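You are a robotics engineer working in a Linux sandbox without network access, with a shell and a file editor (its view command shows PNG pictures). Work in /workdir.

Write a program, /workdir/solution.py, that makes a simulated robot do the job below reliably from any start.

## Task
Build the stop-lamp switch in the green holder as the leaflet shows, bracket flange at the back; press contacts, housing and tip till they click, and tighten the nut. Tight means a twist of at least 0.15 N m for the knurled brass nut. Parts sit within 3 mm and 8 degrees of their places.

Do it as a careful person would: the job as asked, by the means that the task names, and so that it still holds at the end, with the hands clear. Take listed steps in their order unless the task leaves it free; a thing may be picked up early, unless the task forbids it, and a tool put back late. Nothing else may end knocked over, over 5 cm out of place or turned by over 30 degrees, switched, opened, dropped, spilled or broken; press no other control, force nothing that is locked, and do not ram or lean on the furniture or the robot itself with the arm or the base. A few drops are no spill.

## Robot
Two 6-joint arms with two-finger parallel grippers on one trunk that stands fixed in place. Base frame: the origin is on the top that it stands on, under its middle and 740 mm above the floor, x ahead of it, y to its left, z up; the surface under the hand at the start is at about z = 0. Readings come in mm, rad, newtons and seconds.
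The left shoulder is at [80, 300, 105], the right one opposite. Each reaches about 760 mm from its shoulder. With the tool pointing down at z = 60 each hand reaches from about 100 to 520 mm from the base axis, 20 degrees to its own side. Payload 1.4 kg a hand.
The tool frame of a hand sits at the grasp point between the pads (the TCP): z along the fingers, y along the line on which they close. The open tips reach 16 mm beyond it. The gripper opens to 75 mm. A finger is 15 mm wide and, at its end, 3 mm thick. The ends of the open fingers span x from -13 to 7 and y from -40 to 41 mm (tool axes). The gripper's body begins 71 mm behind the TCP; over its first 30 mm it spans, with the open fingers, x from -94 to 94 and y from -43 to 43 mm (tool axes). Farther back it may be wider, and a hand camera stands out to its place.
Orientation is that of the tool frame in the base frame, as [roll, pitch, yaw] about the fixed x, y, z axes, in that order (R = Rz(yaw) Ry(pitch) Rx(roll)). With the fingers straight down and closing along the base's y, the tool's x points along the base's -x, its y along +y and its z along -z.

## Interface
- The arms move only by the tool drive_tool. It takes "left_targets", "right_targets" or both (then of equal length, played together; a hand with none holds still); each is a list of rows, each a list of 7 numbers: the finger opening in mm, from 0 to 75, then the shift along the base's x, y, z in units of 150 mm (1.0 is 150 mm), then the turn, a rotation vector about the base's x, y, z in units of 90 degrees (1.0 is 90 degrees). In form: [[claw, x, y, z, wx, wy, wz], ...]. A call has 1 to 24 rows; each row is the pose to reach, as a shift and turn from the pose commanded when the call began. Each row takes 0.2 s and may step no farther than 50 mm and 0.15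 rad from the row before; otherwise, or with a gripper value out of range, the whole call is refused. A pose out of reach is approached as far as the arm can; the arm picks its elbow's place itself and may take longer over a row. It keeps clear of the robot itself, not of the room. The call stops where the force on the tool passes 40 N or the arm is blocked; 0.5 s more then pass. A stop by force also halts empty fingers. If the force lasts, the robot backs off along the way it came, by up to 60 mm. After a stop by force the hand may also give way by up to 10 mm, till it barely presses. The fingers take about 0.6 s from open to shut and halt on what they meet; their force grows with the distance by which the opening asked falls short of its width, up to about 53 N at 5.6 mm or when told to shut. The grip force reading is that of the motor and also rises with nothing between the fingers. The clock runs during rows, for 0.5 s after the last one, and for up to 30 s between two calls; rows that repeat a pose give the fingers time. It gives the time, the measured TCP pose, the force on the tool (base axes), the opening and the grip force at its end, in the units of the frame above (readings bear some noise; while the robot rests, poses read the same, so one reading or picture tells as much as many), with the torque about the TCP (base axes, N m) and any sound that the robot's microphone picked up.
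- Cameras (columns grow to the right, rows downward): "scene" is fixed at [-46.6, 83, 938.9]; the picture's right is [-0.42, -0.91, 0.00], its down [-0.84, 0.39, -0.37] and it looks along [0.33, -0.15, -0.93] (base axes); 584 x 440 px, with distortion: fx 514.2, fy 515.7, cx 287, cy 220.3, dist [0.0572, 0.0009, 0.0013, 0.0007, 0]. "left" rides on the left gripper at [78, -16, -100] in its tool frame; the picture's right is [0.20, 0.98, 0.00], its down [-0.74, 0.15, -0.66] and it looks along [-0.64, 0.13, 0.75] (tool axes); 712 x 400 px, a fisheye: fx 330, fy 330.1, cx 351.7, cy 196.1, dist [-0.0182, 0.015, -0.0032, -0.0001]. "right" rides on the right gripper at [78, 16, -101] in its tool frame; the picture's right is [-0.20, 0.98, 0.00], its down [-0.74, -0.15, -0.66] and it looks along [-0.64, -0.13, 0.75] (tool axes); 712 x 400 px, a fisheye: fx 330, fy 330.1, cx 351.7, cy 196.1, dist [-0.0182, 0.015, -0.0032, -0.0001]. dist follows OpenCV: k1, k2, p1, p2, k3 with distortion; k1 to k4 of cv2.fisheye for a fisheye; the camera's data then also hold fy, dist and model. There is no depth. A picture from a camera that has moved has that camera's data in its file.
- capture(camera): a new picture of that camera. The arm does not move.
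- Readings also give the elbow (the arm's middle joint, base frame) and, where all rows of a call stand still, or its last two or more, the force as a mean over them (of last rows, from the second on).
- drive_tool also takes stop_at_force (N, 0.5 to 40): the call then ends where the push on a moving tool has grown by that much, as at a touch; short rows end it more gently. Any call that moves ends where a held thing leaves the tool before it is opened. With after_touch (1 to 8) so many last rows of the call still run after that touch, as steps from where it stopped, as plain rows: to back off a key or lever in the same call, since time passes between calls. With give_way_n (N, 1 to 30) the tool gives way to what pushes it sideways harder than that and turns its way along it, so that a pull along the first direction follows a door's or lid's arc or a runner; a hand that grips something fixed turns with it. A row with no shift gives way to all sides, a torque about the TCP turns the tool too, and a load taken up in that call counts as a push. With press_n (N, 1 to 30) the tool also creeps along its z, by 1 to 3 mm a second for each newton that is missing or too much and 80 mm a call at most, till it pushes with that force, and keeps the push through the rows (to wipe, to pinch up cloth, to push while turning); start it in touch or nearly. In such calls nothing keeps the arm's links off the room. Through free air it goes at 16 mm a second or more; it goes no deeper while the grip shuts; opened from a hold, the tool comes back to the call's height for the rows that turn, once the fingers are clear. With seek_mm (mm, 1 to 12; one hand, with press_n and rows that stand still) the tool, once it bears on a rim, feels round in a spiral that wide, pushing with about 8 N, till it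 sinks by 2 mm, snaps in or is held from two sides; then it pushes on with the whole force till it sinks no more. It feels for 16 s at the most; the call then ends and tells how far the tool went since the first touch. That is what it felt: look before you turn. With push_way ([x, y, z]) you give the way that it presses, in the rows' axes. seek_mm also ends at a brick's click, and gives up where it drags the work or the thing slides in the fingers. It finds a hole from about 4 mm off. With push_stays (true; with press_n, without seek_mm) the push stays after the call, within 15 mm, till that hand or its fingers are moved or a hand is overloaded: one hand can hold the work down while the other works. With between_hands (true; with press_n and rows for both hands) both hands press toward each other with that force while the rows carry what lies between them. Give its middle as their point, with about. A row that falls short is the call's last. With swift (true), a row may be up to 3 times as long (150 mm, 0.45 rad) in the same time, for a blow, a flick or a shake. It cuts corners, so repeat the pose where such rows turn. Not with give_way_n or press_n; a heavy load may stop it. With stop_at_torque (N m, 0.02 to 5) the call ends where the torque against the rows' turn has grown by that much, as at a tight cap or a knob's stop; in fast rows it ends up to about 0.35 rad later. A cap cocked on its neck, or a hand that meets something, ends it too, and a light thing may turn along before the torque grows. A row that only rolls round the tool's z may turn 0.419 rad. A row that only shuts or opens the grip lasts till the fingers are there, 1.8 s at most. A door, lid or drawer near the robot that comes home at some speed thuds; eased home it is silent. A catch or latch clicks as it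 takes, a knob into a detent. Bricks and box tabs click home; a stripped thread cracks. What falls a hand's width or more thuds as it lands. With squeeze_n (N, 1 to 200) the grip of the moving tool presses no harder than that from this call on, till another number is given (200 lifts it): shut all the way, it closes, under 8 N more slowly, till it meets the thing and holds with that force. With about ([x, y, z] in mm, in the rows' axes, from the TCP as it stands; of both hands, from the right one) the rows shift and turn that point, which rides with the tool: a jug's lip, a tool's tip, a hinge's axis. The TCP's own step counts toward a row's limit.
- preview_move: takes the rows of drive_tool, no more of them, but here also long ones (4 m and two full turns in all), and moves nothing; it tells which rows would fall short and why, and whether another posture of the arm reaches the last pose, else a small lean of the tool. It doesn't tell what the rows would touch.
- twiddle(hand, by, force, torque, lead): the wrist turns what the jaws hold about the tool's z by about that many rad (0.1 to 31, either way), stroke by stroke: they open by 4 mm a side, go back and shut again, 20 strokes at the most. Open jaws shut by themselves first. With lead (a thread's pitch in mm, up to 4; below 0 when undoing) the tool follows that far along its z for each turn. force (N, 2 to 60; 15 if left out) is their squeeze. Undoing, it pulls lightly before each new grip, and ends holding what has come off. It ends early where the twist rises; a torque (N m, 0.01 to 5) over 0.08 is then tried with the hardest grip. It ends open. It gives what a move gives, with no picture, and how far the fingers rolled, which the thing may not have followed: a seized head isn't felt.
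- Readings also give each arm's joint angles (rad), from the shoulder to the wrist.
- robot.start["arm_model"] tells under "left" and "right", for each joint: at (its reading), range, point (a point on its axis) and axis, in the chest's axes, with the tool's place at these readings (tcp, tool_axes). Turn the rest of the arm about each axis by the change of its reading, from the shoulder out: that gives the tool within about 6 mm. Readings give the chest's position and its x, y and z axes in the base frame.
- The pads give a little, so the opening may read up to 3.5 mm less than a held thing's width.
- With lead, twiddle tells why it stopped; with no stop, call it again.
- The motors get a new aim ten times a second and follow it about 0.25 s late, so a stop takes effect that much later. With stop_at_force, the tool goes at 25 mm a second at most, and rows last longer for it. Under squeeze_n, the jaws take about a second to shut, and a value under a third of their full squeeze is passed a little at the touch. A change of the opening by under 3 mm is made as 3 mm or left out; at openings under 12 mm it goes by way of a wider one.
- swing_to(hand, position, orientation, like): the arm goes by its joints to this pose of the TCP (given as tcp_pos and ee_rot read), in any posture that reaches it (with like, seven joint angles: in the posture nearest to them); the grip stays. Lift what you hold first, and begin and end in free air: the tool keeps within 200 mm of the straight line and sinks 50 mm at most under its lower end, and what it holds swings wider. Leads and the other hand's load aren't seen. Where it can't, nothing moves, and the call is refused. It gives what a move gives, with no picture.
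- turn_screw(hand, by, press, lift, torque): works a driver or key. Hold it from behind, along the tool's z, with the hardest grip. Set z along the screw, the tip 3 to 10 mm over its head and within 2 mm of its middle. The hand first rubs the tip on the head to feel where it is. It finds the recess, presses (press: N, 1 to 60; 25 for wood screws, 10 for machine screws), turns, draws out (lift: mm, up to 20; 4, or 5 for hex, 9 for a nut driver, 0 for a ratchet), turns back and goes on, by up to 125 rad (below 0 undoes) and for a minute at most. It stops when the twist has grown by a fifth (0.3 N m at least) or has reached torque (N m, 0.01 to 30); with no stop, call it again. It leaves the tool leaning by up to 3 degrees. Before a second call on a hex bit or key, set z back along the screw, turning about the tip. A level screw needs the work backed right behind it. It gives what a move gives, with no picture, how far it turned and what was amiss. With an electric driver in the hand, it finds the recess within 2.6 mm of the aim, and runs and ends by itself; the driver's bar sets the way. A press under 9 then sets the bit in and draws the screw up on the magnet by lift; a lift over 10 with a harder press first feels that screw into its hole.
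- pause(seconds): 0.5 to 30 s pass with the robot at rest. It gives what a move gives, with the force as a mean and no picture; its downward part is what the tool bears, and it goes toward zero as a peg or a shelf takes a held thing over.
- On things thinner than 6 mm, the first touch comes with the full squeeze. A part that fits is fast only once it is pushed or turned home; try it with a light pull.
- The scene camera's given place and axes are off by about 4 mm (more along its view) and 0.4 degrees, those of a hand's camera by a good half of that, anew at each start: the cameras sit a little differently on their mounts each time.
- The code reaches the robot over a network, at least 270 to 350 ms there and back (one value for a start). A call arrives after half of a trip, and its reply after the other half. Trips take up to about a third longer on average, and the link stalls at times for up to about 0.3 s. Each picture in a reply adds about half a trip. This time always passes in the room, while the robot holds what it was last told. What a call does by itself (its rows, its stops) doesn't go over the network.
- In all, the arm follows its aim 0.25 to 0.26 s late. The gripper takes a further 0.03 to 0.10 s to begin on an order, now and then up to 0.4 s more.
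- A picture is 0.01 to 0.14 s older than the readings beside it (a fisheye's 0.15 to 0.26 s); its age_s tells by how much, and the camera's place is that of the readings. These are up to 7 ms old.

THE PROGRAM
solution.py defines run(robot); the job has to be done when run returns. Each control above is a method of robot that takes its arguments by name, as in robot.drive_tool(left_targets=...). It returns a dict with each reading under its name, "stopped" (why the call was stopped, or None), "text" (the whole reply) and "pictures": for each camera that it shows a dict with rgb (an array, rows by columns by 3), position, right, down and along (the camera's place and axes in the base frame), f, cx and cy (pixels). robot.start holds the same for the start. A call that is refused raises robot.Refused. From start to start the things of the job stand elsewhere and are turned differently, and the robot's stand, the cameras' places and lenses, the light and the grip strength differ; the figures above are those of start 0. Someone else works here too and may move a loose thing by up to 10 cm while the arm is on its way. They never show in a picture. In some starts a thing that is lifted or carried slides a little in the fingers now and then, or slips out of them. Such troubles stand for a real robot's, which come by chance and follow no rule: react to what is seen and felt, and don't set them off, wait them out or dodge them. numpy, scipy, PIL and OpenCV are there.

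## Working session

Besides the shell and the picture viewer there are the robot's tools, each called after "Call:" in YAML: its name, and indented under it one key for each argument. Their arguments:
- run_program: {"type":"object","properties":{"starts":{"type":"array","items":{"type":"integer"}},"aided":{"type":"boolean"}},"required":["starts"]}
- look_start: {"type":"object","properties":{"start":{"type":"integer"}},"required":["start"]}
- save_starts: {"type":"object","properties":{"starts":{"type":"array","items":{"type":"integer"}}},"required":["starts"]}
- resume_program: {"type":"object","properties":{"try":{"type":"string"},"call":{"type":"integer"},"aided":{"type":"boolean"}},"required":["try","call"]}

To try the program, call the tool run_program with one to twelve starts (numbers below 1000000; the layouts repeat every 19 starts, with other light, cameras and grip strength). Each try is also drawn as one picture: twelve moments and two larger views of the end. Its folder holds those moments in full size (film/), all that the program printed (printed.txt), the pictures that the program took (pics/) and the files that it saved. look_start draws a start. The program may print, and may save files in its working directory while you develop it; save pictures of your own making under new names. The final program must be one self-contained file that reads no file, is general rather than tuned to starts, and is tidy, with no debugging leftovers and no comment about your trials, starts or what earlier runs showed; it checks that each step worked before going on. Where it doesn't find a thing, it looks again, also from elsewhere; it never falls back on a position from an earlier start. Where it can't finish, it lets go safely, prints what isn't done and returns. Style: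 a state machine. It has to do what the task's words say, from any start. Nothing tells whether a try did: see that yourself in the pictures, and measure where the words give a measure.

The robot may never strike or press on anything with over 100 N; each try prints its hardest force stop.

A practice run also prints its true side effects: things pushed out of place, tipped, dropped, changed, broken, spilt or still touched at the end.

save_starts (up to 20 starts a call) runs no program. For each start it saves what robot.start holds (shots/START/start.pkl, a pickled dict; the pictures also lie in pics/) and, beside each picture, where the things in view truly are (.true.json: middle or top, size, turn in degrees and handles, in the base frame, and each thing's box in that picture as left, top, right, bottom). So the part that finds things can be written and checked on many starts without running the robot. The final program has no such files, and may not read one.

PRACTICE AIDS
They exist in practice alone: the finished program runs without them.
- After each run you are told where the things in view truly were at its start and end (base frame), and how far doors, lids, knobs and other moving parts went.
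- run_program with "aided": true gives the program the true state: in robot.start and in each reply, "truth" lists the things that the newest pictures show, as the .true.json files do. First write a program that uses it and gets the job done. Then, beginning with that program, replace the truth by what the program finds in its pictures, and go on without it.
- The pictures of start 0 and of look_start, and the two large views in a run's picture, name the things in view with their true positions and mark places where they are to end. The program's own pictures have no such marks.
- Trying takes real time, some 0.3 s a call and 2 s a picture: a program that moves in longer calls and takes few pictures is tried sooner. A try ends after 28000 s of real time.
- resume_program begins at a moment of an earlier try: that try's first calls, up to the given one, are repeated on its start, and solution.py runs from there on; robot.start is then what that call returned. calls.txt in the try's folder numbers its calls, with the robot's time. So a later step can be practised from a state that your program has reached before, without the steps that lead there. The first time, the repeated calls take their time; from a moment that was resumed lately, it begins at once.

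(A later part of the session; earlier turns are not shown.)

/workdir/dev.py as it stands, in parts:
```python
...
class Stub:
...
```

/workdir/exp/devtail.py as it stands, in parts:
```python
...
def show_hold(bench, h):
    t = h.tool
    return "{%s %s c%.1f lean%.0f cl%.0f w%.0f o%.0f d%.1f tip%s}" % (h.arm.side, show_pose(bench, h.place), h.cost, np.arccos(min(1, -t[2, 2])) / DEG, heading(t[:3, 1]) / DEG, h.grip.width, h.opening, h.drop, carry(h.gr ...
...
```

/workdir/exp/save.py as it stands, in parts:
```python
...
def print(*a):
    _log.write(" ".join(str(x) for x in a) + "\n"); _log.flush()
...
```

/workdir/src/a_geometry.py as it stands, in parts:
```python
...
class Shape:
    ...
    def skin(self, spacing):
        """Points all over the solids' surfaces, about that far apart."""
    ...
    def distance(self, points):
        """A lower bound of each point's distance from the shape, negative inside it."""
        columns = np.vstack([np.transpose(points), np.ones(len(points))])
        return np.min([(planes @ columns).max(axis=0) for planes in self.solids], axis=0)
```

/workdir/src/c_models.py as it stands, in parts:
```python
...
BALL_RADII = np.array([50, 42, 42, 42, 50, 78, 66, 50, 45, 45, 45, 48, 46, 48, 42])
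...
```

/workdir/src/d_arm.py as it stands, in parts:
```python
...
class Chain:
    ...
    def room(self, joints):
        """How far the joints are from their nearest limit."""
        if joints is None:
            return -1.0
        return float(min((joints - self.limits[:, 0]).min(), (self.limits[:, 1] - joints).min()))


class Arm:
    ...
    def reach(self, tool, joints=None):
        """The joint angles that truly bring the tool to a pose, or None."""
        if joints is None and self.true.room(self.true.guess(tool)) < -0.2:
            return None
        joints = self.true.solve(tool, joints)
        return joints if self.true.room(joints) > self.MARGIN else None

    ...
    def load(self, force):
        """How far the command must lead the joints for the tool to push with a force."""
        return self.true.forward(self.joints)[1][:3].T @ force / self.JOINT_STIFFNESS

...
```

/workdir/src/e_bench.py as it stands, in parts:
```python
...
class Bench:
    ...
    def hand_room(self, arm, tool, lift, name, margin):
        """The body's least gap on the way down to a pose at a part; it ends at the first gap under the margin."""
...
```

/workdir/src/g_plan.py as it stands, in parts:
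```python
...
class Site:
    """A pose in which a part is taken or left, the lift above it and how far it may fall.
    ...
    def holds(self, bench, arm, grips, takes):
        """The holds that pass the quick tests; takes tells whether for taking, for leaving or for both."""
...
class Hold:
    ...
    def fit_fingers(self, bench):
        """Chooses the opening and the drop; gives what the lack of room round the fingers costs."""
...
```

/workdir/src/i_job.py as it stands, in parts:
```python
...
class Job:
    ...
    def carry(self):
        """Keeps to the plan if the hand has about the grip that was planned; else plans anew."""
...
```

```bash
cd /workdir && cat src/g_plan.py
```

```text
# ---------------------------------------------------------------------------- choosing grips

FINGER_MARKS = [(6, 3, TIP), (1, 3, TIP), (TIP_BACK, 3, TIP), (6, 4.5, 4), (-13, 3.5, 7), (-22, 4, -2), (6, 6.5, -10)]
STOPOVER_COST = 5.0


class Site:
    """A pose in which a part is taken or left, the lift above it and how far it may fall.

    A part that is left on an edge tips over into another site.
    """

    def __init__(self, name, kind, place, lift, drop=0.0, final=False, lean_cost=1.0, margin=3, tips_to=None):
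        self.name, self.kind, self.place, self.tips_to = name, kind, place, tips_to
        self.lift, self.drop, self.final, self.lean_cost, self.margin = lift, drop, final, lean_cost, margin
        self.toll = 0 if final else STOPOVER_COST
        if tips_to:
            self.toll += 1.5 + 3 * norm(gap(place, tips_to.place)[3:])

    def holds(self, bench, arm, grips, takes):
        """The holds that pass the quick tests; takes tells whether for taking, for leaving or for both."""
        poses = np.array([grip.pose for grip in grips])
        widths = np.array([grip.width for grip in grips])
        result = []
        for place in self.kind.variants(self.place):
            tools, rooms = place @ poses, {}
            ends = (tools[:, 2, :3] @ FINGER_ENDS.T).min(axis=1) + tools[:, 2, 3]
            ends = ends - np.abs(tools[:, 2, 1]) * (widths / 2 + 2) + self.drop
            hand = (tools[:, 2, :3] @ HAND_ENDS.T).min(axis=1) + tools[:, 2, 3]
            upright = np.flatnonzero((tools[:, 2, 2] < -0.48) & (np.abs(tools[:, 2, 1]) < 0.5)
                                     & (ends > -0.3) & (hand > self.margin))
            for index, doubt in zip(upright, self.crowding(bench, tools[upright], widths[upright])):
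                tool = tools[index]
                attitude = (self, arm, *tool[:3, :2].round(2).ravel())
                if attitude not in rooms:
                    rooms[attitude] = min(arm.true.room(arm.true.guess(shifted(tool, lift * Z)) - arm.true.errors[:6])
                                          for lift in (0, self.lift))
                if rooms[attitude] > 0.01:
                    lean = np.arccos(min(1, -tool[2, 2])) / (25 * DEG)
                    cost = self.lean_cost * lean ** 2 + 6 * max(0, 0.16 - rooms[attitude]) + 2 * abs(tool[2, 1])
                    result += [Hold(attitude, grips[index], place, taking, cost, doubt) for taking in takes]
        return result

    def crowding(self, bench, tools, widths):
        """A quick guess of what the things round the site add to the cost of each pose of the tool."""
        marks = np.array([(x, side * y, z) for x, y, z in FINGER_MARKS for side in (-1, 1)])
        local = marks + np.sign(marks * Y) * (widths[:, None, None] / 2 + 3)
        points = local @ tools[:, :3, :3].transpose(0, 2, 1) + tools[:, None, :3, 3] + (4 + self.drop) * Z
        gaps = np.full(len(tools), 8.0)
        for shape, place in bench.near(self.place[:3, 3], self.kind.size / 2 + 40, (self.name,)):
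            apart = shape.distance(carry(inverse(place), points.reshape(-1, 3)))
            gaps = np.minimum(gaps, apart.reshape(-1, len(marks)).min(axis=1))
        return 0.6 * (4 - gaps).clip(0) + 4 * (gaps < -1)


class Hold:
    """One grip on a part at one site, to take it or to leave it there, and what that costs."""

    __slots__ = "attitude grip place taking site arm cost doubt checked opening drop".split()

    def __init__(self, attitude, grip, place, taking, cost, doubt):
        self.attitude, self.grip, self.place, self.taking = attitude, grip, place, taking
        self.site, self.arm = attitude[:2]
        self.cost = cost + (grip.cost if taking else self.site.toll)
        self.doubt, self.checked, self.opening, self.drop = doubt, False, grip.width + 8, 0.0

    @property
    def tool(self):
        return self.place @ self.grip.pose

    @property
    def twin(self):
        return inverse(self.site.place) @ self.place

    def check(self, bench):
        """Adds what tight room costs; infinite where the hand doesn't fit."""
        site, tool = self.site, self.tool
        self.checked, plain, self.cost = True, self.cost, np.inf
        body = bench.hand_room(self.arm, tool, site.lift, site.name, site.margin)
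        if body < site.margin:
            return
        shunned = sum(norm(gap(other, tool) * [1, 1, 1, 25, 25, 25]) < 14 for other in bench.shunned)
        self.cost = plain + 2.5 * shunned ** 2 + 0.15 * max(0, 15 - body) + self.fit_fingers(bench)

    def fit_fingers(self, bench):
        """Chooses the opening and the drop; gives what the lack of room round the fingers costs."""
        site, width, skip = self.site, self.grip.width, (self.site.name,)
        if self.taking and bench.finger_gap(self.tool, width + 1.5, things=[(site.kind.shape, self.place)]) < 0:
            return np.inf
        flat = np.ptp(carry(self.place, site.kind.corners)[:, 2]) < 3
        spares, best = (9, 6, 4.5) if self.taking or site.tips_to else (5, 3.6), np.inf
        drops = np.linspace(0, site.drop, 4) if site.drop and not self.taking else [0]
        for spare, drop in itertools.product(spares, drops):
            extra = 0.25 * (spares[0] - spare) + 0.2 * drop
            if extra >= best:
                continue
            tool = shifted(self.tool, drop * Z)
            near = min(bench.finger_gap(tool, opening, skip) for opening in (width, width + spare))
            if near < (-0.3 if flat else 0.4):
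                continue
            aside = min(bench.finger_gap(shifted(tool, lift * Z), width + spare, skip) for lift in (3, 8, 16))
            tips = np.vstack([carry(tool @ place, FINGER.skin(7)) for place in finger_places(width + spare)])
            unknown = bench.floor.distance(tips).min()
            extra += 0.4 * max(0, 1.5 - near) + 0.6 * max(0, 4 - aside) + 0.5 * max(0, 5 - unknown)
            if aside > 0.4 and unknown > -3 and extra < best:
                best, self.opening, self.drop = extra, width + spare, drop
        return best


def cheapest_chain(bench, holds, start, seat):
    """About the cheapest chain of holds from a site, or from a hand's grip, to the seat; and its cost.

    Holds are checked only as a chain needs them. One that disappoints casts doubt on those of its attitude.
    """
    nodes, attitudes = {seat: 0, start: 1}, {}
    links = [(hold.site.tips_to or hold.site, (hold.arm, hold.grip))[::1 if hold.taking else -1] for hold in holds]
    tails, heads = np.int32([[nodes.setdefault(node, len(nodes)) for node in link] for link in links]).reshape(-1, 2).T
    groups = np.array([attitudes.setdefault(hold.attitude, len(attitudes)) for hold in holds])
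    unchecked = np.array([not hold.checked for hold in holds])
    costs = np.array([hold.cost + hold.doubt * (not hold.checked) for hold in holds])
    for checks in range(900):
        weights, ahead = costs + unchecked * (0.4 + 0.012 * checks), np.r_[0, np.full(len(nodes) - 1, np.inf)]
        for _ in range(8):
            np.minimum.at(ahead, tails, weights + ahead[heads])
        if np.isinf(ahead[1]):
            break
        chain = []
        while not chain or heads[chain[-1]]:
            node = heads[chain[-1]] if chain else 1
            chain.append(np.where(tails == node, weights + ahead[heads], np.inf).argmin())
        if not unchecked[chain].any():
            return [holds[index] for index in chain], costs[chain].sum()
        for index in chain[-1:] + chain:
            if unchecked[index]:
                holds[index].check(bench)
                surprise = holds[index].cost - costs[index]
                costs[index], unchecked[index] = holds[index].cost, False
                costs[unchecked & (groups == groups[index])] += np.clip(0.3 * surprise, 0, 0.7)
                if np.isinf(surprise):
                    break
    return None, np.inf


def spot_cost(bench, name, kind, arm, spot):
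    """How poor a place on the table is for a hand to leave a part for the right hand."""
    radius = norm((spot - bench.right.base)[:2])
    room = bench.room(np.array([spot + 3 * Z]), (name,), 110) - kind.size / 2
    stretch = max(0, norm((spot - arm.base)[:2]) - 380)
    tight = 3 * max(0, 45 - room) + 0.7 * max(0, 90 - room) + 1000 * (room < 15)
    return tight + 0.6 * abs(radius - 255) + stretch + 0.15 * norm(spot - bench.holder[:3, 3])


def free_spots(bench, name, kind, arm):
    """Yields bare places on the table, well apart, where this hand may leave a part for the right hand."""
    spots = sorted((np.array([x, y, 0.0]) for x in range(120, 420, 12) for y in range(-400, 200, 12)),
                   key=functools.partial(spot_cost, bench, name, kind, arm))
    while spots:
        yield spots[0]
        spots = [spot for spot in spots if norm(spot - spots[0]) > 85]


def stopovers(bench, seat, arm):
    """Yields groups of sites where a part may be left on its way, the likeliest first.

    A sheet may also lie on the rack with its head over the edge, where a hand can lean farther.
    """
    name, kind = seat.name, seat.kind
    rests = [rest for rest in kind.rests if kind.steadiness(rest) > 0.41]
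    if kind.shape.sheets and "rack" in bench.things:
        rack, head = bench.things["rack"][1], heading(rests[0][:3, 2])
        edges = [(side * 11, y, np.pi * (side < 0)) for side in (-1, 1) for y in (-40, -20, 0, 20, 40)]
        edges += [(0, side * 52.4, side * np.pi / 2) for side in (-1, 1)]
        places = [rack @ pose((x, y, RACK.high[2]), turn(Z * (yaw - head))) @ rests[0] for x, y, yaw in edges]
        yield [Site(name, kind, place, 30, margin=6) for place in places
               if bench.distance(carry(place, kind.shape.skin(2)) + 5 * Z, (name,)) > 4]
    for spot in itertools.islice(free_spots(bench, name, kind, arm), 5):
        frames = [(rest, pose(spot, turn(Z * yaw))) for rest in rests for yaw in kind.yaws(rest)[::2]]
        sites = [Site(name, kind, frame @ rest, 30, drop=1.0, margin=6) for rest, frame in frames]
        yield sites
        yield [Site(name, kind, frame @ tilted, 30, drop=5.0, margin=6, tips_to=site)
               for site, (rest, frame) in zip(sites, frames) for tilted in kind.tilts(rest)]


def best_way(bench, seat, source=None, arm=None, grip=None, toll=0.0):
    """The holds that bring a part to its seat, from a site or from a hand's grip; or None.

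    Stopovers are added till the way is cheap enough. The toll is for keeping the grip to the end.
    """
    grips, arms = seat.kind.grips, (bench.right, bench.left)
    firm = [grip for grip in grips if grip.cost < FERRY_COST]
    takes = [hold for hand in arms if source for hold in source.holds(bench, hand, grips, [True])]
    if source:
        start, arm = source, arms[bool(source.place[1, 3] > bench.holder[1, 3] + 60)]
        holds = seat.holds(bench, bench.right, firm, [False]) + takes
    else:
        start, holds = (arm, grip), seat.holds(bench, arm, [grip], [False]) if arm is bench.right else []
        for hold in holds:
            hold.cost += toll
    way, cost = cheapest_chain(bench, holds, start, seat)
    if cost > STOPOVER_COST + 3 and not source:
        holds += seat.holds(bench, bench.right, firm, [False])
    for count, sites in enumerate(stopovers(bench, seat, arm) if cost > STOPOVER_COST + 3 else ()):
        for site, hand in itertools.product(sites, arms):
            if norm((site.place[:3, 3] - hand.base)[:2]) < 500:
                holds += site.holds(bench, hand, grips, [False] if site.tips_to else [True, False])
                holds += site.holds(bench, hand, [grip], [False]) if hand is arm and not source else []
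        way, cost = min((way, cost), cheapest_chain(bench, holds, start, seat), key=lambda found: found[1])
        if cost < 14 + 9 * count or len(holds) > 250000 or (source and all(np.isinf(hold.cost) for hold in takes)):
            break
    note("way", round(cost, 1), len(holds), sum(h.checked for h in holds), *[show_hold(bench, hold) for hold in way or []])  # dev
    return way


def way_to_shove(bench, name, kind):
    """An arm, a pose of its shut fingers beside a part and a shift that pushes the part to a better place; or None."""
    place = bench.things[name][1]
    skin, centre = carry(place, kind.shape.skin(3)) + Z, carry(place, kind.centre)
    level, hemmed = bench.support(centre), min(0.5, bench.distance(skin, (name,)) - 1)
    shifts = [length * turn(Z * angle) @ X for angle in np.arange(0, 360, 22.5) * DEG for length in (25, 45)]
    shifts = [shift for shift in shifts
              if all(bench.distance(skin + share * shift, (name,)) > hemmed for share in (0.2, 0.45, 0.7, 1))]
    shifts.sort(key=lambda shift: spot_cost(bench, name, kind, bench.right, (centre + shift) * [1, 1, 0]))
    angles = sorted(itertools.product(np.arange(-90, 91, 45), np.arange(-30, 46, 15), np.arange(-45, 46, 15)),
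                    key=lambda a: np.hypot(a[1], a[2]) + 0.05 * abs(a[0]))
    arms = sorted((bench.right, bench.left), key=lambda arm: abs(norm((centre - arm.base)[:2]) - 300))
    for shift, angle, arm in itertools.product(shifts, angles, arms):
        tool = pose(rotation=arm.attitude(centre, *np.array(angle) * DEG))
        ends, way = carry(tool, FINGER_ENDS), unit(shift)
        behind = ((centre - skin) @ way).max() + 10
        aside = (centre - behind * way - carry(tool, TIP * Z)) * [1, 1, 0]
        tool = shifted(tool, aside + (level + 2 - ends[:, 2].min()) * Z)
        tools = [shifted(tool, share * (shift + 6 * way)) for share in (0, 1, 0.5)]
        if (carry(tool, HAND_ENDS)[:, 2].min() > level + 10
                and all(bench.hand_room(arm, at, 25, name, 12) >= 12 for at in tools[:2])
                and all(bench.finger_gap(shifted(tool, lift * Z), 0) > 1.8 for lift in (0, 8, 16))
                and all(bench.finger_gap(at, 0, (name,)) > 1.8 for at in tools[1:])):
            return arm, tool, shift + 6 * way
    return None


def way_to_watch(bench, shape, place, busy):
    """Waypoints to where the left camera sees a part and the holder from the side, or None."""
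    arm, target = bench.left, carry(place, np.vstack(shape.corners).mean(axis=0))
    right_tool = bench.right.true.forward(busy[0])[0]
    right_eye = carry(right_tool, bench.right.mount[:3, 3])
    covers = bench.right.solids(right_tool) + bench.near(target, 200)
    lowest = carry(place, shape.skin(3))
    lowest = lowest[lowest[:, 2] < lowest[:, 2].min() + 14]
    marks = carry(bench.holder, HOLDER.points[HOLDER.points[:, 2] > 7][::12]) + 0.5 * Z

    def merit(eye):
        shares = []
        for points in (lowest, marks):
            hidden = np.zeros(len(points), bool)
            for thing, at in covers:
                hidden |= thing.hides(carry(inverse(at), points), carry(inverse(at), eye), -0.3)
            shares.append(1 - hidden.mean())
        across = np.sin(angle_between(eye - target, right_eye - target))
        return shares[0] * min(1, 2 * shares[1]) * across * (200 / norm(eye - target)) ** 0.7

    def framed(camera):
        seen = unit(carry(inverse(camera), [target, bench.holder[:3, 3] + 15 * Z]))
        aside = np.abs(seen[:, 0])
        return ((aside < 0.68) & (seen[:, 1] > -0.42) & (seen[:, 1] < np.minimum(0.3, 0.8 * aside - 0.08))
                & (seen[:, 2] > 0)).all()

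    def free(joints):
        return all(bench.arm_gap(arm, joints, other) > 9 for other in busy) and bench.clearance(arm, joints) > 8

    toward = heading(arm.base - target)
    eyes = [target + distance * np.array([np.cos(toward + a) * np.cos(e), np.sin(toward + a) * np.cos(e), np.sin(e)])
            for distance in (200, 230, 260, 300) for a in np.arange(-40, 41, 13) * DEG
            for e in np.array([13, 21, 30, 40]) * DEG]
    camera = arm.tool @ arm.mount
    staying = merit(camera[:3, 3]) if framed(camera) and free(arm.joints) else 0
    for value, eye in sorted(((merit(eye), eye) for eye in eyes), key=lambda e: -e[0]):
        if staying > 0.8 * value:
            break
        options = []
        for lean, spin in itertools.product(np.arange(2, 80, 9) * DEG, np.arange(-100, 101, 25) * DEG):
            rotation = arm.attitude(eye, spin, lean)
            tool = pose(eye - rotation @ arm.mount[:3, 3], rotation)
            tips = carry(tool, TIP * Z)
            if tips[2] > bench.ceiling + 12 and tips[1] > target[1] + 35 and framed(tool @ arm.mount):
                options.append((-norm((tips - right_tool[:3, 3])[:2]), tool))
        for _, tool in sorted(options, key=lambda option: option[0])[:4]:
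            joints = arm.reach(tool)
            path = bench.route(arm, joints, 7) if joints is not None and free(joints) else None
            if path is not None:
                return path
    return [] if staying else None
```

```bash
cd /workdir && cat src/e_bench.py
```

```text
# ---------------------------------------------------------------------------- the bench

class Floor:
    """Where the cameras have seen bare table, and how high whatever covers the rest may be."""

    CELL = 4
    CORNER = np.array([-120, -640])

    def __init__(self):
        self.free = np.zeros((210, 320), bool)
        self.cells = np.dstack([*np.indices(self.free.shape)]) * self.CELL + self.CORNER
        self.heights = np.zeros(self.free.shape, np.float32)

    def carve(self, view):
        points = np.dstack([self.cells, np.zeros(self.free.shape)])
        pixels = view.project(points)
        rays = unit(points - view.eye)
        bare = sample(cv2.erode(view.tint("table"), np.ones((3, 3))), pixels) > 0.6
        self.free |= bare & view.shows(pixels) & (rays[..., 2] < -0.45) & (rays @ view.pose[:3, 2] > 0.3)

    def outline(self, shape, place, grow):
        """The cells under a shape."""
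        mask = np.zeros(self.free.shape, np.uint8)
        for corners in shape.corners:
            hull = cv2.convexHull(np.float32(carry(place, corners)[:, :2] - self.CORNER)[:, ::-1] / self.CELL)
            cv2.fillConvexPoly(mask, hull.round().astype(np.int32), 1)
        return cv2.distanceTransform(1 - mask, cv2.DIST_L2, 3) <= grow / self.CELL

    def explain(self, shape, place):
        top = min(60, carry(place, np.vstack(shape.corners))[:, 2].max())
        self.free |= self.outline(shape, place, 7 + 0.25 * top)

    def update(self, behind):
        """Large covered patches are the leaflets, leaning back from x = behind on, or the wall.

        Thin patches are things whose rims the views have worn away.
        """
        covered = cv2.morphologyEx(np.uint8(~self.free), cv2.MORPH_OPEN, np.ones((3, 3), np.uint8))
        large = cv2.morphologyEx(covered, cv2.MORPH_OPEN, np.ones((15, 15), np.uint8)) > 0
        large = (cv2.dilate(np.uint8(large), np.ones((7, 7), np.uint8)) & covered) > 0
        leaning = large & (self.cells[..., 0] > behind)
        run = np.zeros(self.free.shape)
        for row in range(1, len(run)):
            run[row] = (run[row - 1] + self.CELL) * leaning[row]
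        rows = self.free[(self.cells[:, 0, 0] > 170) & (self.cells[:, 0, 0] < 440)]
        edges = np.where(rows, self.cells[0, :, 1], 0).min(axis=1)
        wall = self.cells[..., 1] <= np.clip(np.median(edges) - 8, -620, -428)
        thin = np.uint8(~self.free) > cv2.dilate(covered, np.ones((5, 5), np.uint8))
        thin = thin & (cv2.blur(np.float32(thin), (5, 5)) > 0.1)
        small = ((covered > 0) & ~large) | (cv2.dilate(np.uint8(thin), np.ones((5, 5), np.uint8)) > 0)
        self.heights = np.where(wall, 600, np.maximum(run * 1.45, 36 * small).clip(0, 270))
        self.beyond = cv2.erode(np.uint8(large), np.ones((7, 7), np.uint8)) > 0
        self.levels = np.r_[5:45:10, 50:300:15]
        self.gaps = np.array([cv2.distanceTransform(np.uint8(self.heights < level), cv2.DIST_L2, 5)
                              for level in self.levels]) * self.CELL - self.CELL / 2

    def cell(self, points):
        row, column = ((np.asarray(points)[..., :2] - self.CORNER) / self.CELL).round().astype(int).T
        return row.clip(0, self.free.shape[0] - 1), column.clip(0, self.free.shape[1] - 1)

    def distance(self, points):
        """About how far the points are from the things that no model explains."""
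        aside = self.gaps[(slice(None), *self.cell(points))]
        above = points[:, 2] - self.levels[:, None] - 5
        return np.where(aside > 0, np.hypot(aside, above.clip(0)), above).min(axis=0)


class Bench:
    """The two arms, all that is known to stand on the table, and safe ways between it."""

    def __init__(self, robot):
        self.robot = robot
        self.right, self.left = Arm(robot, "right"), Arm(robot, "left")
        self.floor = Floor()
        self.things = {"mast": (MAST, pose())}
        for arm in (self.right, self.left):
            self.things[arm.side + " foot"] = (FOOT, pose([*arm.base[:2], 0]))
        self.held, self.shunned, self.ruled_out = {}, [], []
        self.ceiling = 55

    @property
    def holder(self):
        return self.things["holder"][1]

    def other(self, arm):
        return self.left if arm is self.right else self.right

    def put(self, name, shape, place):
        self.things[name] = (shape, place)

    def loads(self):
        return [(self.held[arm.side][0], arm.tool @ self.held[arm.side][1])
                for arm in (self.right, self.left) if arm.side in self.held]

    def look(self, arm):
        view = arm.look()
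        view.other_hands = self.other(arm).solids()
        return view

    def look_from_above(self):
        view = View(self.robot.capture(camera="scene")["pictures"]["scene"])
        view.other_hands = self.right.solids() + self.left.solids()
        return view

    def support(self, point):
        """The height of the fixtures' top, or of the table, under a point."""
        top, foot = np.array([[point[0], point[1], 40.0]]), np.array([point[0], point[1], 0.0])
        shares = [shape.first_hits(carry(inverse(place), top), carry(inverse(place), foot), 0)[0]
                  for shape, place in self.fixtures()]
        return 40 * (1 - min([1] + shares))

    def fixtures(self):
        return [self.things[name] for name in ("holder", "rack", "stand") if name in self.things]

    def near(self, point, radius, skip=()):
        """The things that come within about a radius of a point."""
        found = []
        for name, (shape, place) in self.things.items():
            local = (point - place[:3, 3]) @ place[:3, :3]
            if name not in skip and norm(local - local.clip(shape.low, shape.high)) < radius:
                found.append((shape, place))
        return found

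    def distance(self, points, skip=(), limit=60):
        """The least distance of some points from the known things."""
        middle = points.mean(axis=0)
        radius = np.linalg.norm(points - middle, axis=1).max()
        return min([limit] + [shape.distance(carry(inverse(place), points)).min()
                              for shape, place in self.near(middle, radius + limit, skip)])

    def room(self, points, skip=(), limit=60):
        """The least distance of some points from all that stands on the table."""
        return min(self.distance(points, skip, limit), self.floor.distance(points).min())

    def finger_gap(self, tool, opening, skip=(), things=None):
        """How far the fingers keep from the table and the known things, finely measured."""
        fingers = [tool @ place for place in finger_places(opening)]
        points = np.vstack([carry(place, FINGER_SKIN) for place in fingers])
        least = min(8, points[:, 2].min()) if things is None else 8
        for shape, place in self.near(tool[:3, 3], 75 + opening / 2, skip) if things is None else things:
            local = carry(inverse(place), points)
            local = local[((local > shape.low - 8) & (local < shape.high + 8)).all(axis=1)]
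            apart = shape.distance(local).min() if len(local) else 8
            if apart < least + 3 and shape not in (MAST, FOOT):
                skin = shape.skin(2)
                if len(local):
                    skin = skin[((skin > local.min(axis=0) - 8) & (skin < local.max(axis=0) + 8)).all(axis=1)]
                for finger in fingers:
                    apart = min(apart, FINGER.distance(carry(inverse(finger) @ place, skin)).min(initial=8))
            least = min(least, apart)
        return float(least)

    def body_gap(self, arm, joints, skip=()):
        """How far the palm, the camera and the links keep from the table, the things and the upper arm."""
        palm, balls = carry(arm.true.forward(joints)[0], arm.palm.skin(18)), arm.balls(joints)
        links = np.array([self.floor.distance(balls[3:]), MAST.distance(balls[3:])]) - BALL_RADII[3:]
        own = cdist(palm, balls[:5]) - BALL_RADII[:5] - np.where(arm.palm.skin(18)[:, :1] > 30, -3, 10)
        return float(min(palm[:, 2].min(), self.room(palm, skip), links.min(), own.min()))

    def arm_gap(self, arm, joints, other_joints=None):
        """How far one arm keeps from the other, less the distance that the robot itself wants."""
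        other = self.other(arm)
        postures = [(arm, joints), (other, other.joints if other_joints is None else other_joints)]
        balls = [a.balls(q) for a, q in postures]
        solids = [a.solids(a.true.forward(q)[0]) for a, q in postures]
        hands = [np.vstack([carry(place, shape.skin(18)) for shape, place in hand]) for hand in solids]
        gaps = [(cdist(*balls) - BALL_RADII - BALL_RADII[:, None]).min()]
        gaps += [(cdist(hand, centres) - BALL_RADII).min() for hand, centres in zip(hands, balls[::-1])]
        if np.linalg.norm(hands[0] - solids[1][-1][1][:3, 3], axis=1).min() < 220:
            gaps += [shape.distance(carry(inverse(place), hands[0])).min() for shape, place in solids[1]]
        return float(min(gaps)) - 12

    def clearance(self, arm, joints, other_joints=None):
        """How far an arm in a posture, with its load, keeps from everything."""
        tool = arm.true.forward(joints)[0]
        solids = arm.solids(tool, max(arm.opening, arm.grip))[:2]
        if arm.side in self.held:
            shape, seat = self.held[arm.side]
            solids.append((shape, tool @ seat))
        points = np.vstack([carry(place, shape.skin(7)) for shape, place in solids])
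        return min(points[:, 2].min() - self.ceiling, self.room(points), self.body_gap(arm, joints),
                   self.arm_gap(arm, joints, other_joints))

    def raised(self, arm, joints, rise, inward=0):
        """A posture with the hand higher and nearer the arm's base, leaning if it has to."""
        tool = arm.true.forward(joints)[0]
        radial = unit((tool[:3, 3] - arm.base) * [1, 1, 0])
        for lean in np.arange(0, 60, 4) * DEG:
            aim = nudged(tool, np.r_[rise * Z - inward * radial, np.cross(radial, Z) * lean])
            result = arm.true.solve(aim, joints)
            if arm.true.room(result) > 0.02:
                return result
        return None

    def over(self, arm, tool):
        """The posture well above a pose of the tool from which the hand comes down to it, or None."""
        joints = arm.reach(tool)
        rise = max(14, self.ceiling + 16 - carry(tool, FINGER_ENDS)[:, 2].min())
        return None if joints is None else self.raised(arm, joints, rise)

    def hand_room(self, arm, tool, lift, name, margin):
        """The body's least gap on the way down to a pose at a part; it ends at the first gap under the margin."""
        least = np.inf
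        for share in (0, 1, 0.5, None):
            if share is None:
                joints = self.over(arm, shifted(tool, lift * Z))
            else:
                joints = arm.reach(shifted(tool, share * lift * Z))
            least = -1 if joints is None else min(least, self.body_gap(arm, joints, (name,)))
            if least < margin:
                return least
        other = self.other(arm)
        crowded = norm(tool[:3, 3] - other.base) < 380 and self.arm_gap(arm, joints, self.parking(other)) < 6
        return -1 if crowded else least

    def path_clear(self, arm, waypoints, margin):
        """Whether the way keeps the margin; near its ends, as much of it as they have."""
        postures = [waypoints[0]]
        for a, b in zip(waypoints, waypoints[1:]):
            count = int(np.abs((b - a) * [450, 400, 350, 250, 200, 130]).max() / 14) + 1
            postures += [a + (b - a) * (i + 1) / count for i in range(count)]
        ends = [self.clearance(arm, joints) for joints in (postures[0], postures[-1])]
        count = len(postures) - 1
        for index in sorted(range(1, count), key=lambda i: -(i & -i)):
            needed = min(margin, ends[0] + 2 * index - 3, ends[1] + 2 * (count - index) - 3)
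            if self.clearance(arm, postures[index]) < needed:
                return False
        return True

    def route(self, arm, goal, margin=14, start=None):
        """Joint waypoints from where the arm is to a posture, over and round the things.

        A detour draws the hand inward, or keeps only a share of the arm's swing toward the mast.
        """
        start = arm.joints if start is None else start
        if self.path_clear(arm, [start, goal], margin):
            return [goal]
        heights = [arm.true.forward(joints)[0][2, 3] for joints in (start, goal)]
        detours, levels = ((0, 1), (60, 1), (130, 1), (0, 0.75), (0, 0.5)), (70, 85, 100, 130, 165, 210)
        for ends, (inward, swing), level in itertools.product(((1, 1), (1, 0), (0, 1)), detours, levels):
            vias = []
            for joints, height in zip((start, goal), heights):
                top = self.raised(arm, joints, max(level - height, 0))
                pull = min(inward, norm((arm.true.forward(joints)[0][:3, 3] - arm.base)[:2]) - 200)
                vias.append([top])
                if top is not None and (pull > 0 or swing < 1):
                    vias[-1].append(self.raised(arm, top, 0, pull) if pull > 0 else top * [swing, 1, 1, 1, 1, 1])
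            path = ends[0] * vias[0] + ends[1] * vias[1][::-1] + [goal]
            if all(joints is not None for joints in path) and self.path_clear(arm, [start] + path, margin):
                return path
        return None

    def go(self, arm, goal, margin=14):
        """Takes an arm to a posture, after the other arm has made room if it must."""
        path = None if self.arm_gap(arm, goal) < 5 else self.route(arm, goal, margin)
        other = self.other(arm)
        if path is None and np.abs(other.joints - self.parking(other)).max() > 0.15:
            aside = self.route(other, self.parking(other), 8) or self.route(other, self.parking(other), 2)
            if aside is not None:
                other.travel(aside)
                path = self.route(arm, goal, margin)
        if path is None and self.arm_gap(arm, goal) >= 0:
            path = self.route(arm, goal, 4)
        if path is not None:
            arm.travel(path)
        return path is not None

    def parking(self, arm):
        point = arm.base * [1, 1, 0] + [190, 70 * (arm is self.left), 125]
        return arm.reach(pose(point, arm.attitude(point, 0)))

    def outlook(self, arm, target, distance, spin=0.0, tilt=0.0, lean=0.0, sight=(0, -0.25, 1)):
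        """A posture, free once the other arm is parked, in which the camera sees a point in a given direction."""
        for farther in (0, 20, 45, 80):
            for extra in np.arange(0, 50, 4) * DEG:
                rotation = arm.attitude(target, spin, lean + extra, tilt)
                eye = target - (distance + farther) * rotation @ arm.mount[:3, :3] @ unit(sight)
                joints = arm.reach(pose(eye - rotation @ arm.mount[:3, 3], rotation))
                if joints is not None:
                    if self.clearance(arm, joints, self.parking(self.other(arm))) > 16:
                        return joints
                    break
        return None
```

```bash
cd /workdir && cat > t3.py <<'EOF'
from dev import *
d=load('runs/042_start95/ck/0554_nut_plan.pkl',Stub()); job=d['job']; bench=job.bench
for n,(s,p) in bench.things.items(): print(n,p[:3,3].round(1))
step=job.step; place=bench.things['nut'][1]
src=Site(step.name,step.kind,place,26)
H=src.holds(bench,bench.right,step.kind.grips,[True]); print(len(H))
import collections; C=collections.Counter()
H.sort(key=lambda h:h.cost)
for h in H[::max(1,len(H)//25)]:
    body=bench.hand_room(h.arm,h.tool,26,'nut',3)
    j=h.arm.reach(h.tool)
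    if j is not None:
        palm,balls=carry(h.tool,h.arm.palm.skin(18)),h.arm.balls(j)
        own=cdist(palm,balls[:5])-BALL_RADII[:5]-np.where(h.arm.palm.skin(18)[:,:1]>30,-3,10)
        print(show_hold(bench,h),round(body,1),'room',round(bench.room(palm,('nut',)),1),'floor',(bench.floor.distance(balls[3:])-BALL_RADII[3:]).round(0),'own',own.min().round(1),h.fit_fingers(bench))
    else: print(show_hold(bench,h),'unreach')
im=np.dstack([np.uint8(bench.floor.free)*200]*3); im[bench.floor.heights>0]=(0,0,255); im[bench.floor.heights>40]=(255,0,0)
cv2.imwrite('v/a.png',cv2.resize(im[::-1,::-1],None,fx=3,fy=3,interpolation=0))
EOF
python3 t3.py; grep -E "way" runs/042_start95/log.txt | cut -c1-100 | head -12; ls runs/*start{0,19,38,57,76}/log.txt 2>/dev/null
```

```text
mast [0. 0. 0.]
right foot [  60. -300.    0.]
left foot [ 60. 300.   0.]
holder [319.5 -66.7  -0. ]
rack [264.4  67.2  -0. ]
stand [ 264.7 -201.2    0. ]
tip [ 428.8 -258.9   -0. ]
nut [ 160.  -294.5    0. ]
base [319.4 -66.9  10.7]
right contact [319.6 -75.7  14.9]
left contact [319.9 -57.9  15.3]
spring [319.9 -66.9  28.8]
slider [318.3 -66.6  38.3]
plunger [318.7 -66.9  47.4]
housing [319.4 -67.1  25.5]
bracket [319.8 -67.   60.4]
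washer [319.  -67.1  62. ]
1303
{right <-159.4 -227.9 -0.0 t0 y150> c0.0 lean0 cl150 w24 o32 d0.0 tip[ 0.  -0.8  1.5]} -35.6 room -0.4 floor [ 84.  68.  37.  78.  91. 100. 105. 117. 122. 136. 142. 128.] own -35.6 9.019029842107785e-05
{right <-159.4 -227.9 -0.0 t0 y30> c0.1 lean8 cl30 w24 o32 d0.0 tip[ 0.  -1.4  1.6]} -41.9 room -9.4 floor [124. 124. 105. 115. 118. 107.  93.  81.  66.  56.  42.  64.] own -41.9 0.3408494533023727
{right <-159.4 -227.9 -0.0 t0 y135> c0.4 lean0 cl135 w24 o32 d0.0 tip[ 0.  -0.8  3.5]} -29.5 room -4.5 floor [ 88.  76.  50.  87. 100. 101. 105. 113. 114. 124. 130. 120.] own -29.5 0.0
{right <-159.4 -227.9 -0.0 t0 y60> c0.4 lean0 cl60 w24 o32 d0.0 tip[ 0.  -0.8  3.5]} -17.1 room 3.5 floor [112. 112.  94. 110. 109.  98.  82.  73.  58.  52.  42.  68.] own -17.1 0.0
{right <-159.4 -227.9 -0.0 t0 y120> c0.8 lean15 cl120 w24 o32 d0.0 tip[ 0.  -1.4  3.8]} -42.2 room -26.9 floor [112. 108.  84.  97. 106. 105.  97.  93.  82.  80.  74.  92.] own -42.2 0.0
{right <-159.4 -227.9 8.8 t180 y30> c0.8 lean0 cl30 w24 o32 d0.0 tip[0.  0.8 6.9]} -30.6 room -2.7 floor [124. 128. 115. 122. 114.  97.  77.  61.  42.  28.  14.  48.] own -30.6 0.0
{right <-159.4 -227.9 -0.0 t0 y-45> c0.9 lean7 cl-45 w24 o32 d0.0 tip[ 0.  -0.5  1.8]} -52.0 room -29.8 floor [180. 204. 208. 191. 173. 141. 105.  73.  34.   4. -26.  44.] own -52.0 inf
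{right <-159.4 -227.9 -0.0 t0 y-135> c0.9 lean8 cl-135 w24 o32 d0.0 tip[ 0.  -0.5  1.8]} -68.0 room -28.5 floor [ 28. -12. -68. -27.  12.  45.  77. 105. 134. 160. 182. 136.] own -53.5 inf
{right <-159.4 -227.9 8.8 t180 y75> c1.2 lean15 cl75 w24 o32 d0.0 tip[0.  1.4 6.6]} -31.2 room -20.1 floor [112. 108.  84.  96. 105. 105.  97.  93.  86.  80.  74.  88.] own -31.2 0.5612959737019032
{right <-159.4 -227.9 -0.0 t0 y45> c1.2 lean22 cl45 w24 o32 d0.0 tip[0.  0.2 3.4]} -26.0 room 2.0 floor [ 92.  86.  75.  84.  65.  43.  21.   9. -10. -12. -26.  20.] own 10.2 0.0
{right <-159.4 -227.9 8.8 t180 y30> c1.5 lean0 cl30 w24 o32 d0.0 tip[0.  0.8 6.9]} -30.6 room -2.7 floor [124. 128. 115. 122. 114.  97.  77.  61.  42.  28.  14.  48.] own -30.6 0.0
{right <-159.4 -227.9 8.8 t180 y165> c1.6 lean8 cl165 w24 o32 d0.0 tip[0.  0.7 7. ]} -33.0 room -0.9 floor [ 76.  56.  25.  75.  96. 108. 121. 141. 154. 172. 186. 152.] own -33.0 0.10850884460476778
{right <-159.4 -227.9 -0.0 t0 y-180> c1.6 lean22 cl-180 w24 o32 d0.0 tip[ 0.  -1.7  2.4]} -218.9 room -218.9 floor [128. 128. 113. 122. 119. 104.  85.  73.  54.  44.  30.  76.] own -39.6 inf
{right <-159.4 -227.9 -0.0 t0 y-75> c1.8 lean15 cl-75 w24 o32 d0.0 tip[ 0.  -0.1  1.8]} -47.4 room -43.4 floor [220. 260. 276. 264. 236. 193. 149. 105.  58.  24. -14.  68.] own -47.4 inf
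{right <-159.4 -227.9 8.8 t180 y-165> c1.9 lean15 cl-165 w24 o32 d0.0 tip[0.  1.  6.7]} -184.7 room -184.7 floor [108. 108.  85. 100. 106. 103.  93.  89.  82.  80.  70.  96.] own -43.8 0.61544615759517
{right <-159.4 -227.9 -0.0 t0 y-30> c1.9 lean0 cl-30 w24 o32 d0.0 tip[ 0.  -0.8  3.5]} -44.7 room -14.9 floor [152. 168. 160. 157. 147. 122.  97.  73.  42.  24.  -2.  52.] own -44.7 inf
{right <-159.4 -227.9 8.8 t180 y-180> c2.0 lean7 cl-180 w24 o32 d0.0 tip[0.  0.9 5.2]} -38.5 room -3.2 floor [ 88.  76.  44.  72.  85.  95.  97. 101. 106. 112. 114. 116.] own -38.5 0.0
{right <-159.4 -227.9 8.8 t180 y105> c2.0 lean8 cl105 w24 o32 d0.0 tip[0.  0.7 5.4]} -34.6 room 2.8 floor [100.  88.  73. 107. 108. 107. 102. 101. 102. 104. 106. 104.] own -34.6 0.0
{right <-159.4 -227.9 -0.0 t0 y-120> c2.3 lean15 cl-120 w24 o32 d0.0 tip[ 0.  -0.5  3.3]} -138.2 room -38.5 floor [ -12. -136. -138.  -70.  -36.    9.   53.   93.  134.  168.  202.  132.] own -54.4 inf
{right <-159.4 -227.9 8.8 t180 y120> c2.3 lean22 cl120 w24 o32 d0.0 tip[0.  1.1 6.5]} -52.4 room -36.1 floor [136. 144. 128. 133. 132. 121. 109.  93.  74.  60.  46.  84.] own -52.4 inf
{right <-159.4 -227.9 8.8 t180 y-105> c2.4 lean22 cl-105 w24 o32 d0.0 tip[ 0.  -0.2  7. ]} unreach
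{right <-159.4 -227.9 -0.0 t0 y-120> c2.7 lean23 cl-120 w24 o32 d0.0 tip[ 0.  -0.4  3.3]} -104.9 room -46.1 floor [   0. -105.  -99.  -39.   -7.   37.   77.  121.  158.  180.  214.  140.] own -44.0 inf
{right <-159.4 -227.9 -0.0 t0 y75> c2.9 lean30 cl75 w24 o32 d0.0 tip[ 0.  -0.2  4.8]} -4.4 room 18.7 floor [92. 81. 70. 84. 73. 63. 57. 49. 42. 44. 38. 60.] own -4.4 0.0
{right <-159.4 -227.9 8.8 t180 y105> c3.3 lean30 cl105 w24 o32 d0.0 tip[0.  1.1 4.8]} -50.9 room -41.2 floor [160. 176. 172. 176. 168. 153. 129. 109.  82.  56.  38.  80.] own -50.9 0.19193494189503896
{right <-159.4 -227.9 -0.0 t0 y90> c3.8 lean37 cl90 w24 o32 d0.0 tip[ 0.  -2.2  4.5]} unreach
{right <-159.4 -227.9 -0.0 t0 y75> c6.7 lean45 cl75 w24 o32 d0.0 tip[ 0.  -1.2  5.9]} unreach
[68] way 0.2 476 2 {right <7.8 122.0 -0.0 t0 y42> c0.0 lean0 cl42 w28 o37 d0.0 tip[ 0.  -0.8 13. ]} 
[109] way 0.1 105 2 {right <-54.8 138.5 5.9 t0 y-180> c0.1 lean0 cl-180 w10 o19 d0.0 tip[ 0.  -0.8 2
[134] way 0.3 1 1 {right <-0.2 -9.3 15.1 t0 y180> c0.3 lean1 cl178 w10 o15 d0.0 tip[ 0.1 -3.7 18.1]}
[163] way 0.4 108 2 {right <-55.1 175.0 6.0 t0 y-180> c0.2 lean8 cl-180 w10 o19 d0.0 tip[ 0.  -1.4 2
[179] way 0.3 1 1 {right <-0.1 8.7 15.1 t0 y180> c0.3 lean8 cl178 w10 o15 d0.0 tip[ 0.2 -4.2 22. ]}
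[210] way 1.6 6946 38 {right <-5.9 55.9 -0.2 t0 y90> c0.2 lean0 cl90 w8 o17 d0.0 tip[ 0.  -0.8  9.2]
[243] way 1.4 6496 36 {right <28.0 140.3 -0.2 t0 y45> c0.0 lean0 cl45 w8 o17 d0.0 tip[ 0.  -0.8  9.2
[279] way 0.0 372 3 {right <31.5 -61.7 0.0 t0 y51> c0.0 lean0 cl51 w15 o24 d0.0 tip[ 0.  -0.8  6.5]}
[311] way 0.0 5196 2 {right <-21.8 66.1 -0.0 t0 y105> c0.0 lean0 cl105 w6 o14 d0.0 tip[ 0.  -0.8 26.
[351] way 0.2 368 2 {right <-17.6 -239.4 0.0 t0 y89> c0.0 lean0 cl89 w28 o37 d0.0 tip[ 0.  -0.8 20.5
[445] way 4.2 612 4 {right <-99.3 -34.1 7.8 t34 y109> c1.8 lean34 cl-161 w26 o35 d0.0 tip[21.5  0.  
[501] way 3.2 2750 29 {right <-52.4 -142.8 4.9 t0 y0> c2.7 lean8 cl-0 w24 o33 d0.0 tip[0.  0.5 0.6]}
runs/020_start0/log.txt
runs/027_start38/log.txt
runs/028_start57/log.txt
```

View /workdir/v/a.png

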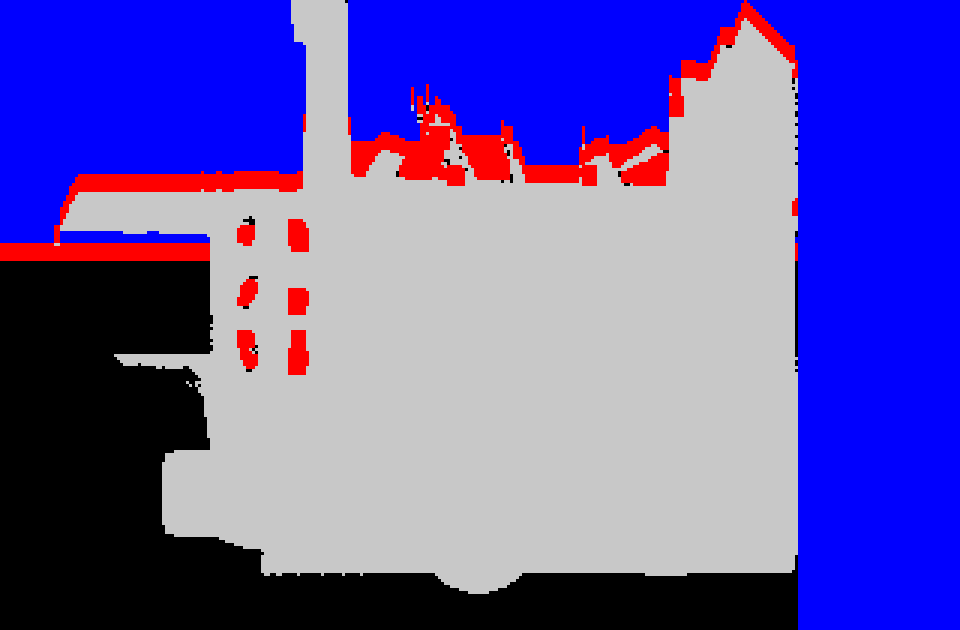

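```bash
cd /workdir && for r in 020_start0 027_start38 028_start57; do awk '/== find nut/{f=1} f' runs/$r/log.txt | grep -E "way|TROUBLE|STOP" | head -3 | cut -c1-300; done; cat src/d_arm.py | sed -n 1,200p
```

```text
# ---------------------------------------------------------------------------- arms

JOINTS = [0, 1, 3, 4, 5, 6]
FINGERS_DOWN = np.diag([-1.0, 1, -1])
POSE_WEIGHT = np.array([1, 1, 1, 150, 150, 150])


class Stopped(Exception):
    """The robot ended a move early."""


class Chain:
    """An arm's kinematics, as the robot reads them or with their errors.

    The errors are the joints' zeros, the sag of three joints, the tool's seat and the base's place.
    """

    SPREAD = np.array([0.03] + [0.035] * 5 + [0.008] * 3 + [1.0, 1.0, 2.0] + [0.005] * 3 + [8.0] * 2)

    def __init__(self, start, side):
        model = start["arm_model"][side]
        chest = np.array(start["chest position"], float).round()
        self.home = np.array(model["at"])[JOINTS]
        self.limits = np.array(model["range"])[JOINTS]
        self.points = np.array(model["point"])[JOINTS] + chest
        self.axes = unit(np.array(model["axis"])[JOINTS])
        self.tool = pose(model["tcp"] + chest,
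                         Rotation.from_matrix(np.array(model["tool_axes"]).T).as_matrix())
        self.errors = None

    def links(self, joints):
        """The tool's pose, and each joint's axis and a point on it."""
        rotation, shift, axes, points = np.eye(3), np.zeros(3), [], []
        for axis, point, angle in zip(self.axes, self.points, joints - self.home):
            axes.append(rotation @ axis)
            points.append(rotation @ point + shift)
            rotation = rotation @ turn(axis * angle)
            shift = points[-1] - rotation @ point
        return pose(shift, rotation) @ self.tool, np.array(axes), np.array(points)

    def plain(self, joints):
        tool, axes, points = self.links(joints)
        return tool, np.vstack([np.cross(axes, tool[:3, 3] - points).T, axes.T])

    def actual(self, joints):
        """The angles at which the joints truly stand."""
        sag = self.errors[6:9] * self.plain(joints)[1][2, 1:4] / 300
        return joints + self.errors[:6] + np.r_[0, sag, 0, 0]

    def forward(self, joints):
        """The tool's pose and its Jacobian."""
        if self.errors is None:
            return self.plain(joints)
        tool, jacobian = self.plain(self.actual(joints))
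        tool = tool @ pose(self.errors[9:12], turn(self.errors[12:15]))
        return shifted(tool, np.r_[self.errors[15:], 0]), jacobian

    def guess(self, tool):
        """Joint angles from the arm's build, good enough to start from."""
        base, shoulder, elbow, wrist, cross, flange = self.points
        centre = np.r_[flange[:2], cross[2]]
        aim = carry(tool @ inverse(self.tool), centre) - base
        swing = heading(aim)
        local = turn(-Z * swing) @ tool[:3, :3] @ self.tool[:3, :3].T
        pitch = np.arctan2(local[0, 2], local[2, 2])
        roll, spin = -np.arcsin(np.clip(local[1, 2], -1, 1)), np.arctan2(local[1, 0], local[1, 1])
        aim = np.array([norm(aim[:2]), 0, aim[2]]) + base - shoulder - turn(Y * pitch) @ (centre - wrist)
        aim, upper, fore = aim[::2], (elbow - shoulder)[::2], (wrist - elbow)[::2]
        a, b = norm(upper), norm(fore)
        bend = np.arccos(np.clip((aim @ aim - a * a - b * b) / (2 * a * b), -1, 1))
        first = heading(upper) - heading(aim) - np.arctan2(b * np.sin(bend), a + b * np.cos(bend))
        second = bend - heading(upper) + heading(fore)
        signs = np.sign((self.axes * [Z, Y, Y, Y, X, Z]).sum(axis=1))
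        return self.home + signs * [swing, first, second, wrap(pitch - first - second), roll, spin]

    def solve(self, tool, joints=None):
        """The joint angles for a tool pose, limits aside; None where there are none."""
        joints = self.guess(tool) if joints is None else joints
        for _ in range(10):
            reached, jacobian = self.forward(joints)
            miss = gap(tool, reached) * POSE_WEIGHT
            if np.abs(miss).max() < 0.02:
                return joints
            weighted = jacobian * POSE_WEIGHT[:, None]
            step = np.linalg.solve(weighted.T @ weighted + 4 * np.eye(6), weighted.T @ miss)
            joints = joints + step * min(1, 0.4 / np.abs(step).max())
        return None

    def room(self, joints):
        """How far the joints are from their nearest limit."""
        if joints is None:
            return -1.0
        return float(min((joints - self.limits[:, 0]).min(), (self.limits[:, 1] - joints).min()))


class Arm:
    """One arm: where its hand truly is, what it was last told, and its moves."""

    FRICTION = np.array([1, 4, 2.5, 6.5, 7.5, 8]) * 1e-3
    MOST_LAG = np.array([25, 35, 40, 45, 40, 45]) * 1e-3
    JOINT_STIFFNESS = np.array([300, 420, 280, 15, 15, 15]) * 1e3
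    READ_NOISE = 1.5e-3
    MARGIN = 0.04
    LEAST_BEND = 0.7

    def __init__(self, robot, side):
        self.robot, self.side, self.reply = robot, side, robot.start
        self.sign = 1 if side == "right" else -1
        self.told, self.true = Chain(robot.start, side), Chain(robot.start, side)
        self.true.errors = np.zeros(len(Chain.SPREAD))
        self.true.limits[2, 0] = self.LEAST_BEND
        self.base = self.told.points[0]
        self.palm = palm_shape(self.sign)
        lens = np.array([[-0.2031, -0.7385, -0.643], [0.9792, -0.1533, -0.1332], [0, -0.6565, 0.7543]])
        if side == "left":
            lens = np.diag([1, -1, 1]) @ lens @ np.diag([-1, 1, 1])
        self.mount = pose([78.2, 16.2 * self.sign, -98.5], Rotation.from_matrix(lens).as_matrix())
        self.read = self.told.home.copy()
        self.command = self.read.copy()
        self.bias, self.way, self.jitter = np.zeros((3, 6))
        self.grip, self.opening = 75.0, 75.0
        self.sightings, self.sounds = [], ""

    @property
    def joints(self):
        return self.read + self.bias

    @property
    def tool(self):
        return self.true.forward(self.joints)[0]

    @property
    def force(self):
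        return np.array(self.reply[self.side + "_contact_force"], float)

    @property
    def twist(self):
        """The torque about the vertical that the tool meets."""
        return float(self.reply[self.side + "_wrist_torque"][2])

    def solids(self, tool=None, opening=None):
        tool = self.tool if tool is None else tool
        places = finger_places(self.opening if opening is None else opening)
        return [(FINGER, tool @ place) for place in places] + [(self.palm, tool)]

    def balls(self, joints):
        """Centres of the balls, with BALL_RADII, that cover the links from the shoulder to the wrist."""
        _, axes, points = self.true.links(self.true.actual(joints))
        shoulder, elbow, wrist, cross, flange = points[1:] + np.r_[self.true.errors[15:], 0]
        ahead = unit(wrist - elbow)
        crest = elbow + 30 * ahead + 55 * np.cross(ahead, axes[2])
        shares = np.linspace(0, 1, 6)[:, None]
        return np.vstack([shoulder + shares * (elbow - shoulder), crest + shares * (wrist - crest),
                          cross, cross - 36 * self.sign * axes[4], flange])

    def reach(self, tool, joints=None):
        """The joint angles that truly bring the tool to a pose, or None."""
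        if joints is None and self.true.room(self.true.guess(tool)) < -0.2:
            return None
        joints = self.true.solve(tool, joints)
        return joints if self.true.room(joints) > self.MARGIN else None

    def attitude(self, point, spin, lean=0.0, tilt=0.0):
        """A tool orientation, told against the line from the arm's base to a point."""
        return (turn(Z * heading(point - self.base)) @ turn(-Y * lean) @ turn(X * tilt)
                @ turn(Z * spin) @ FINGERS_DOWN)

    # ------------------------------------------------------------------------ seeing

    def take(self, reply):
        self.reply = reply
        self.sounds += str(reply.get("heard") or "")
        self.opening = float(reply[self.side + "_opening"])
        angles = np.array(reply[self.side + "_joint angles"], float)[JOINTS]
        tool = pose(reply[self.side + "_tcp_pos"],
                    Rotation.from_euler("xyz", reply[self.side + "_ee_rot"]).as_matrix())
        solved = self.told.solve(tool, angles)
        self.read = angles if solved is None else (angles + solved) / 2
        return reply

    def look(self):
        """A picture from the hand's camera, placed by the calibrated readings."""
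        view = View(self.robot.capture(camera=self.side)["pictures"][self.side])
        view.arm, view.joints = self, self.read.copy()
        view.pose = self.tool @ self.mount
        view.hand = self.solids(inverse(self.mount))[:2] + [(CARRIAGE, inverse(self.mount))]
        return view

    def fit_mount(self, views):
        """Finds the camera's seat on the hand from the fingers in (view, opening) pairs."""
        def gather(place, reach, _):
            terms = []
            for view, opening in views:
                view.pose, view.hand = place, []
                fingers = [(FINGER, at) for at in finger_places(opening)]
                for (_, at), other in zip(fingers, fingers[::-1]):
                    edges = view.seen_edges(FINGER, at, [other])
                    world, offsets, weights, slopes, clear = edge_terms(view, at, *edges, reach)
```

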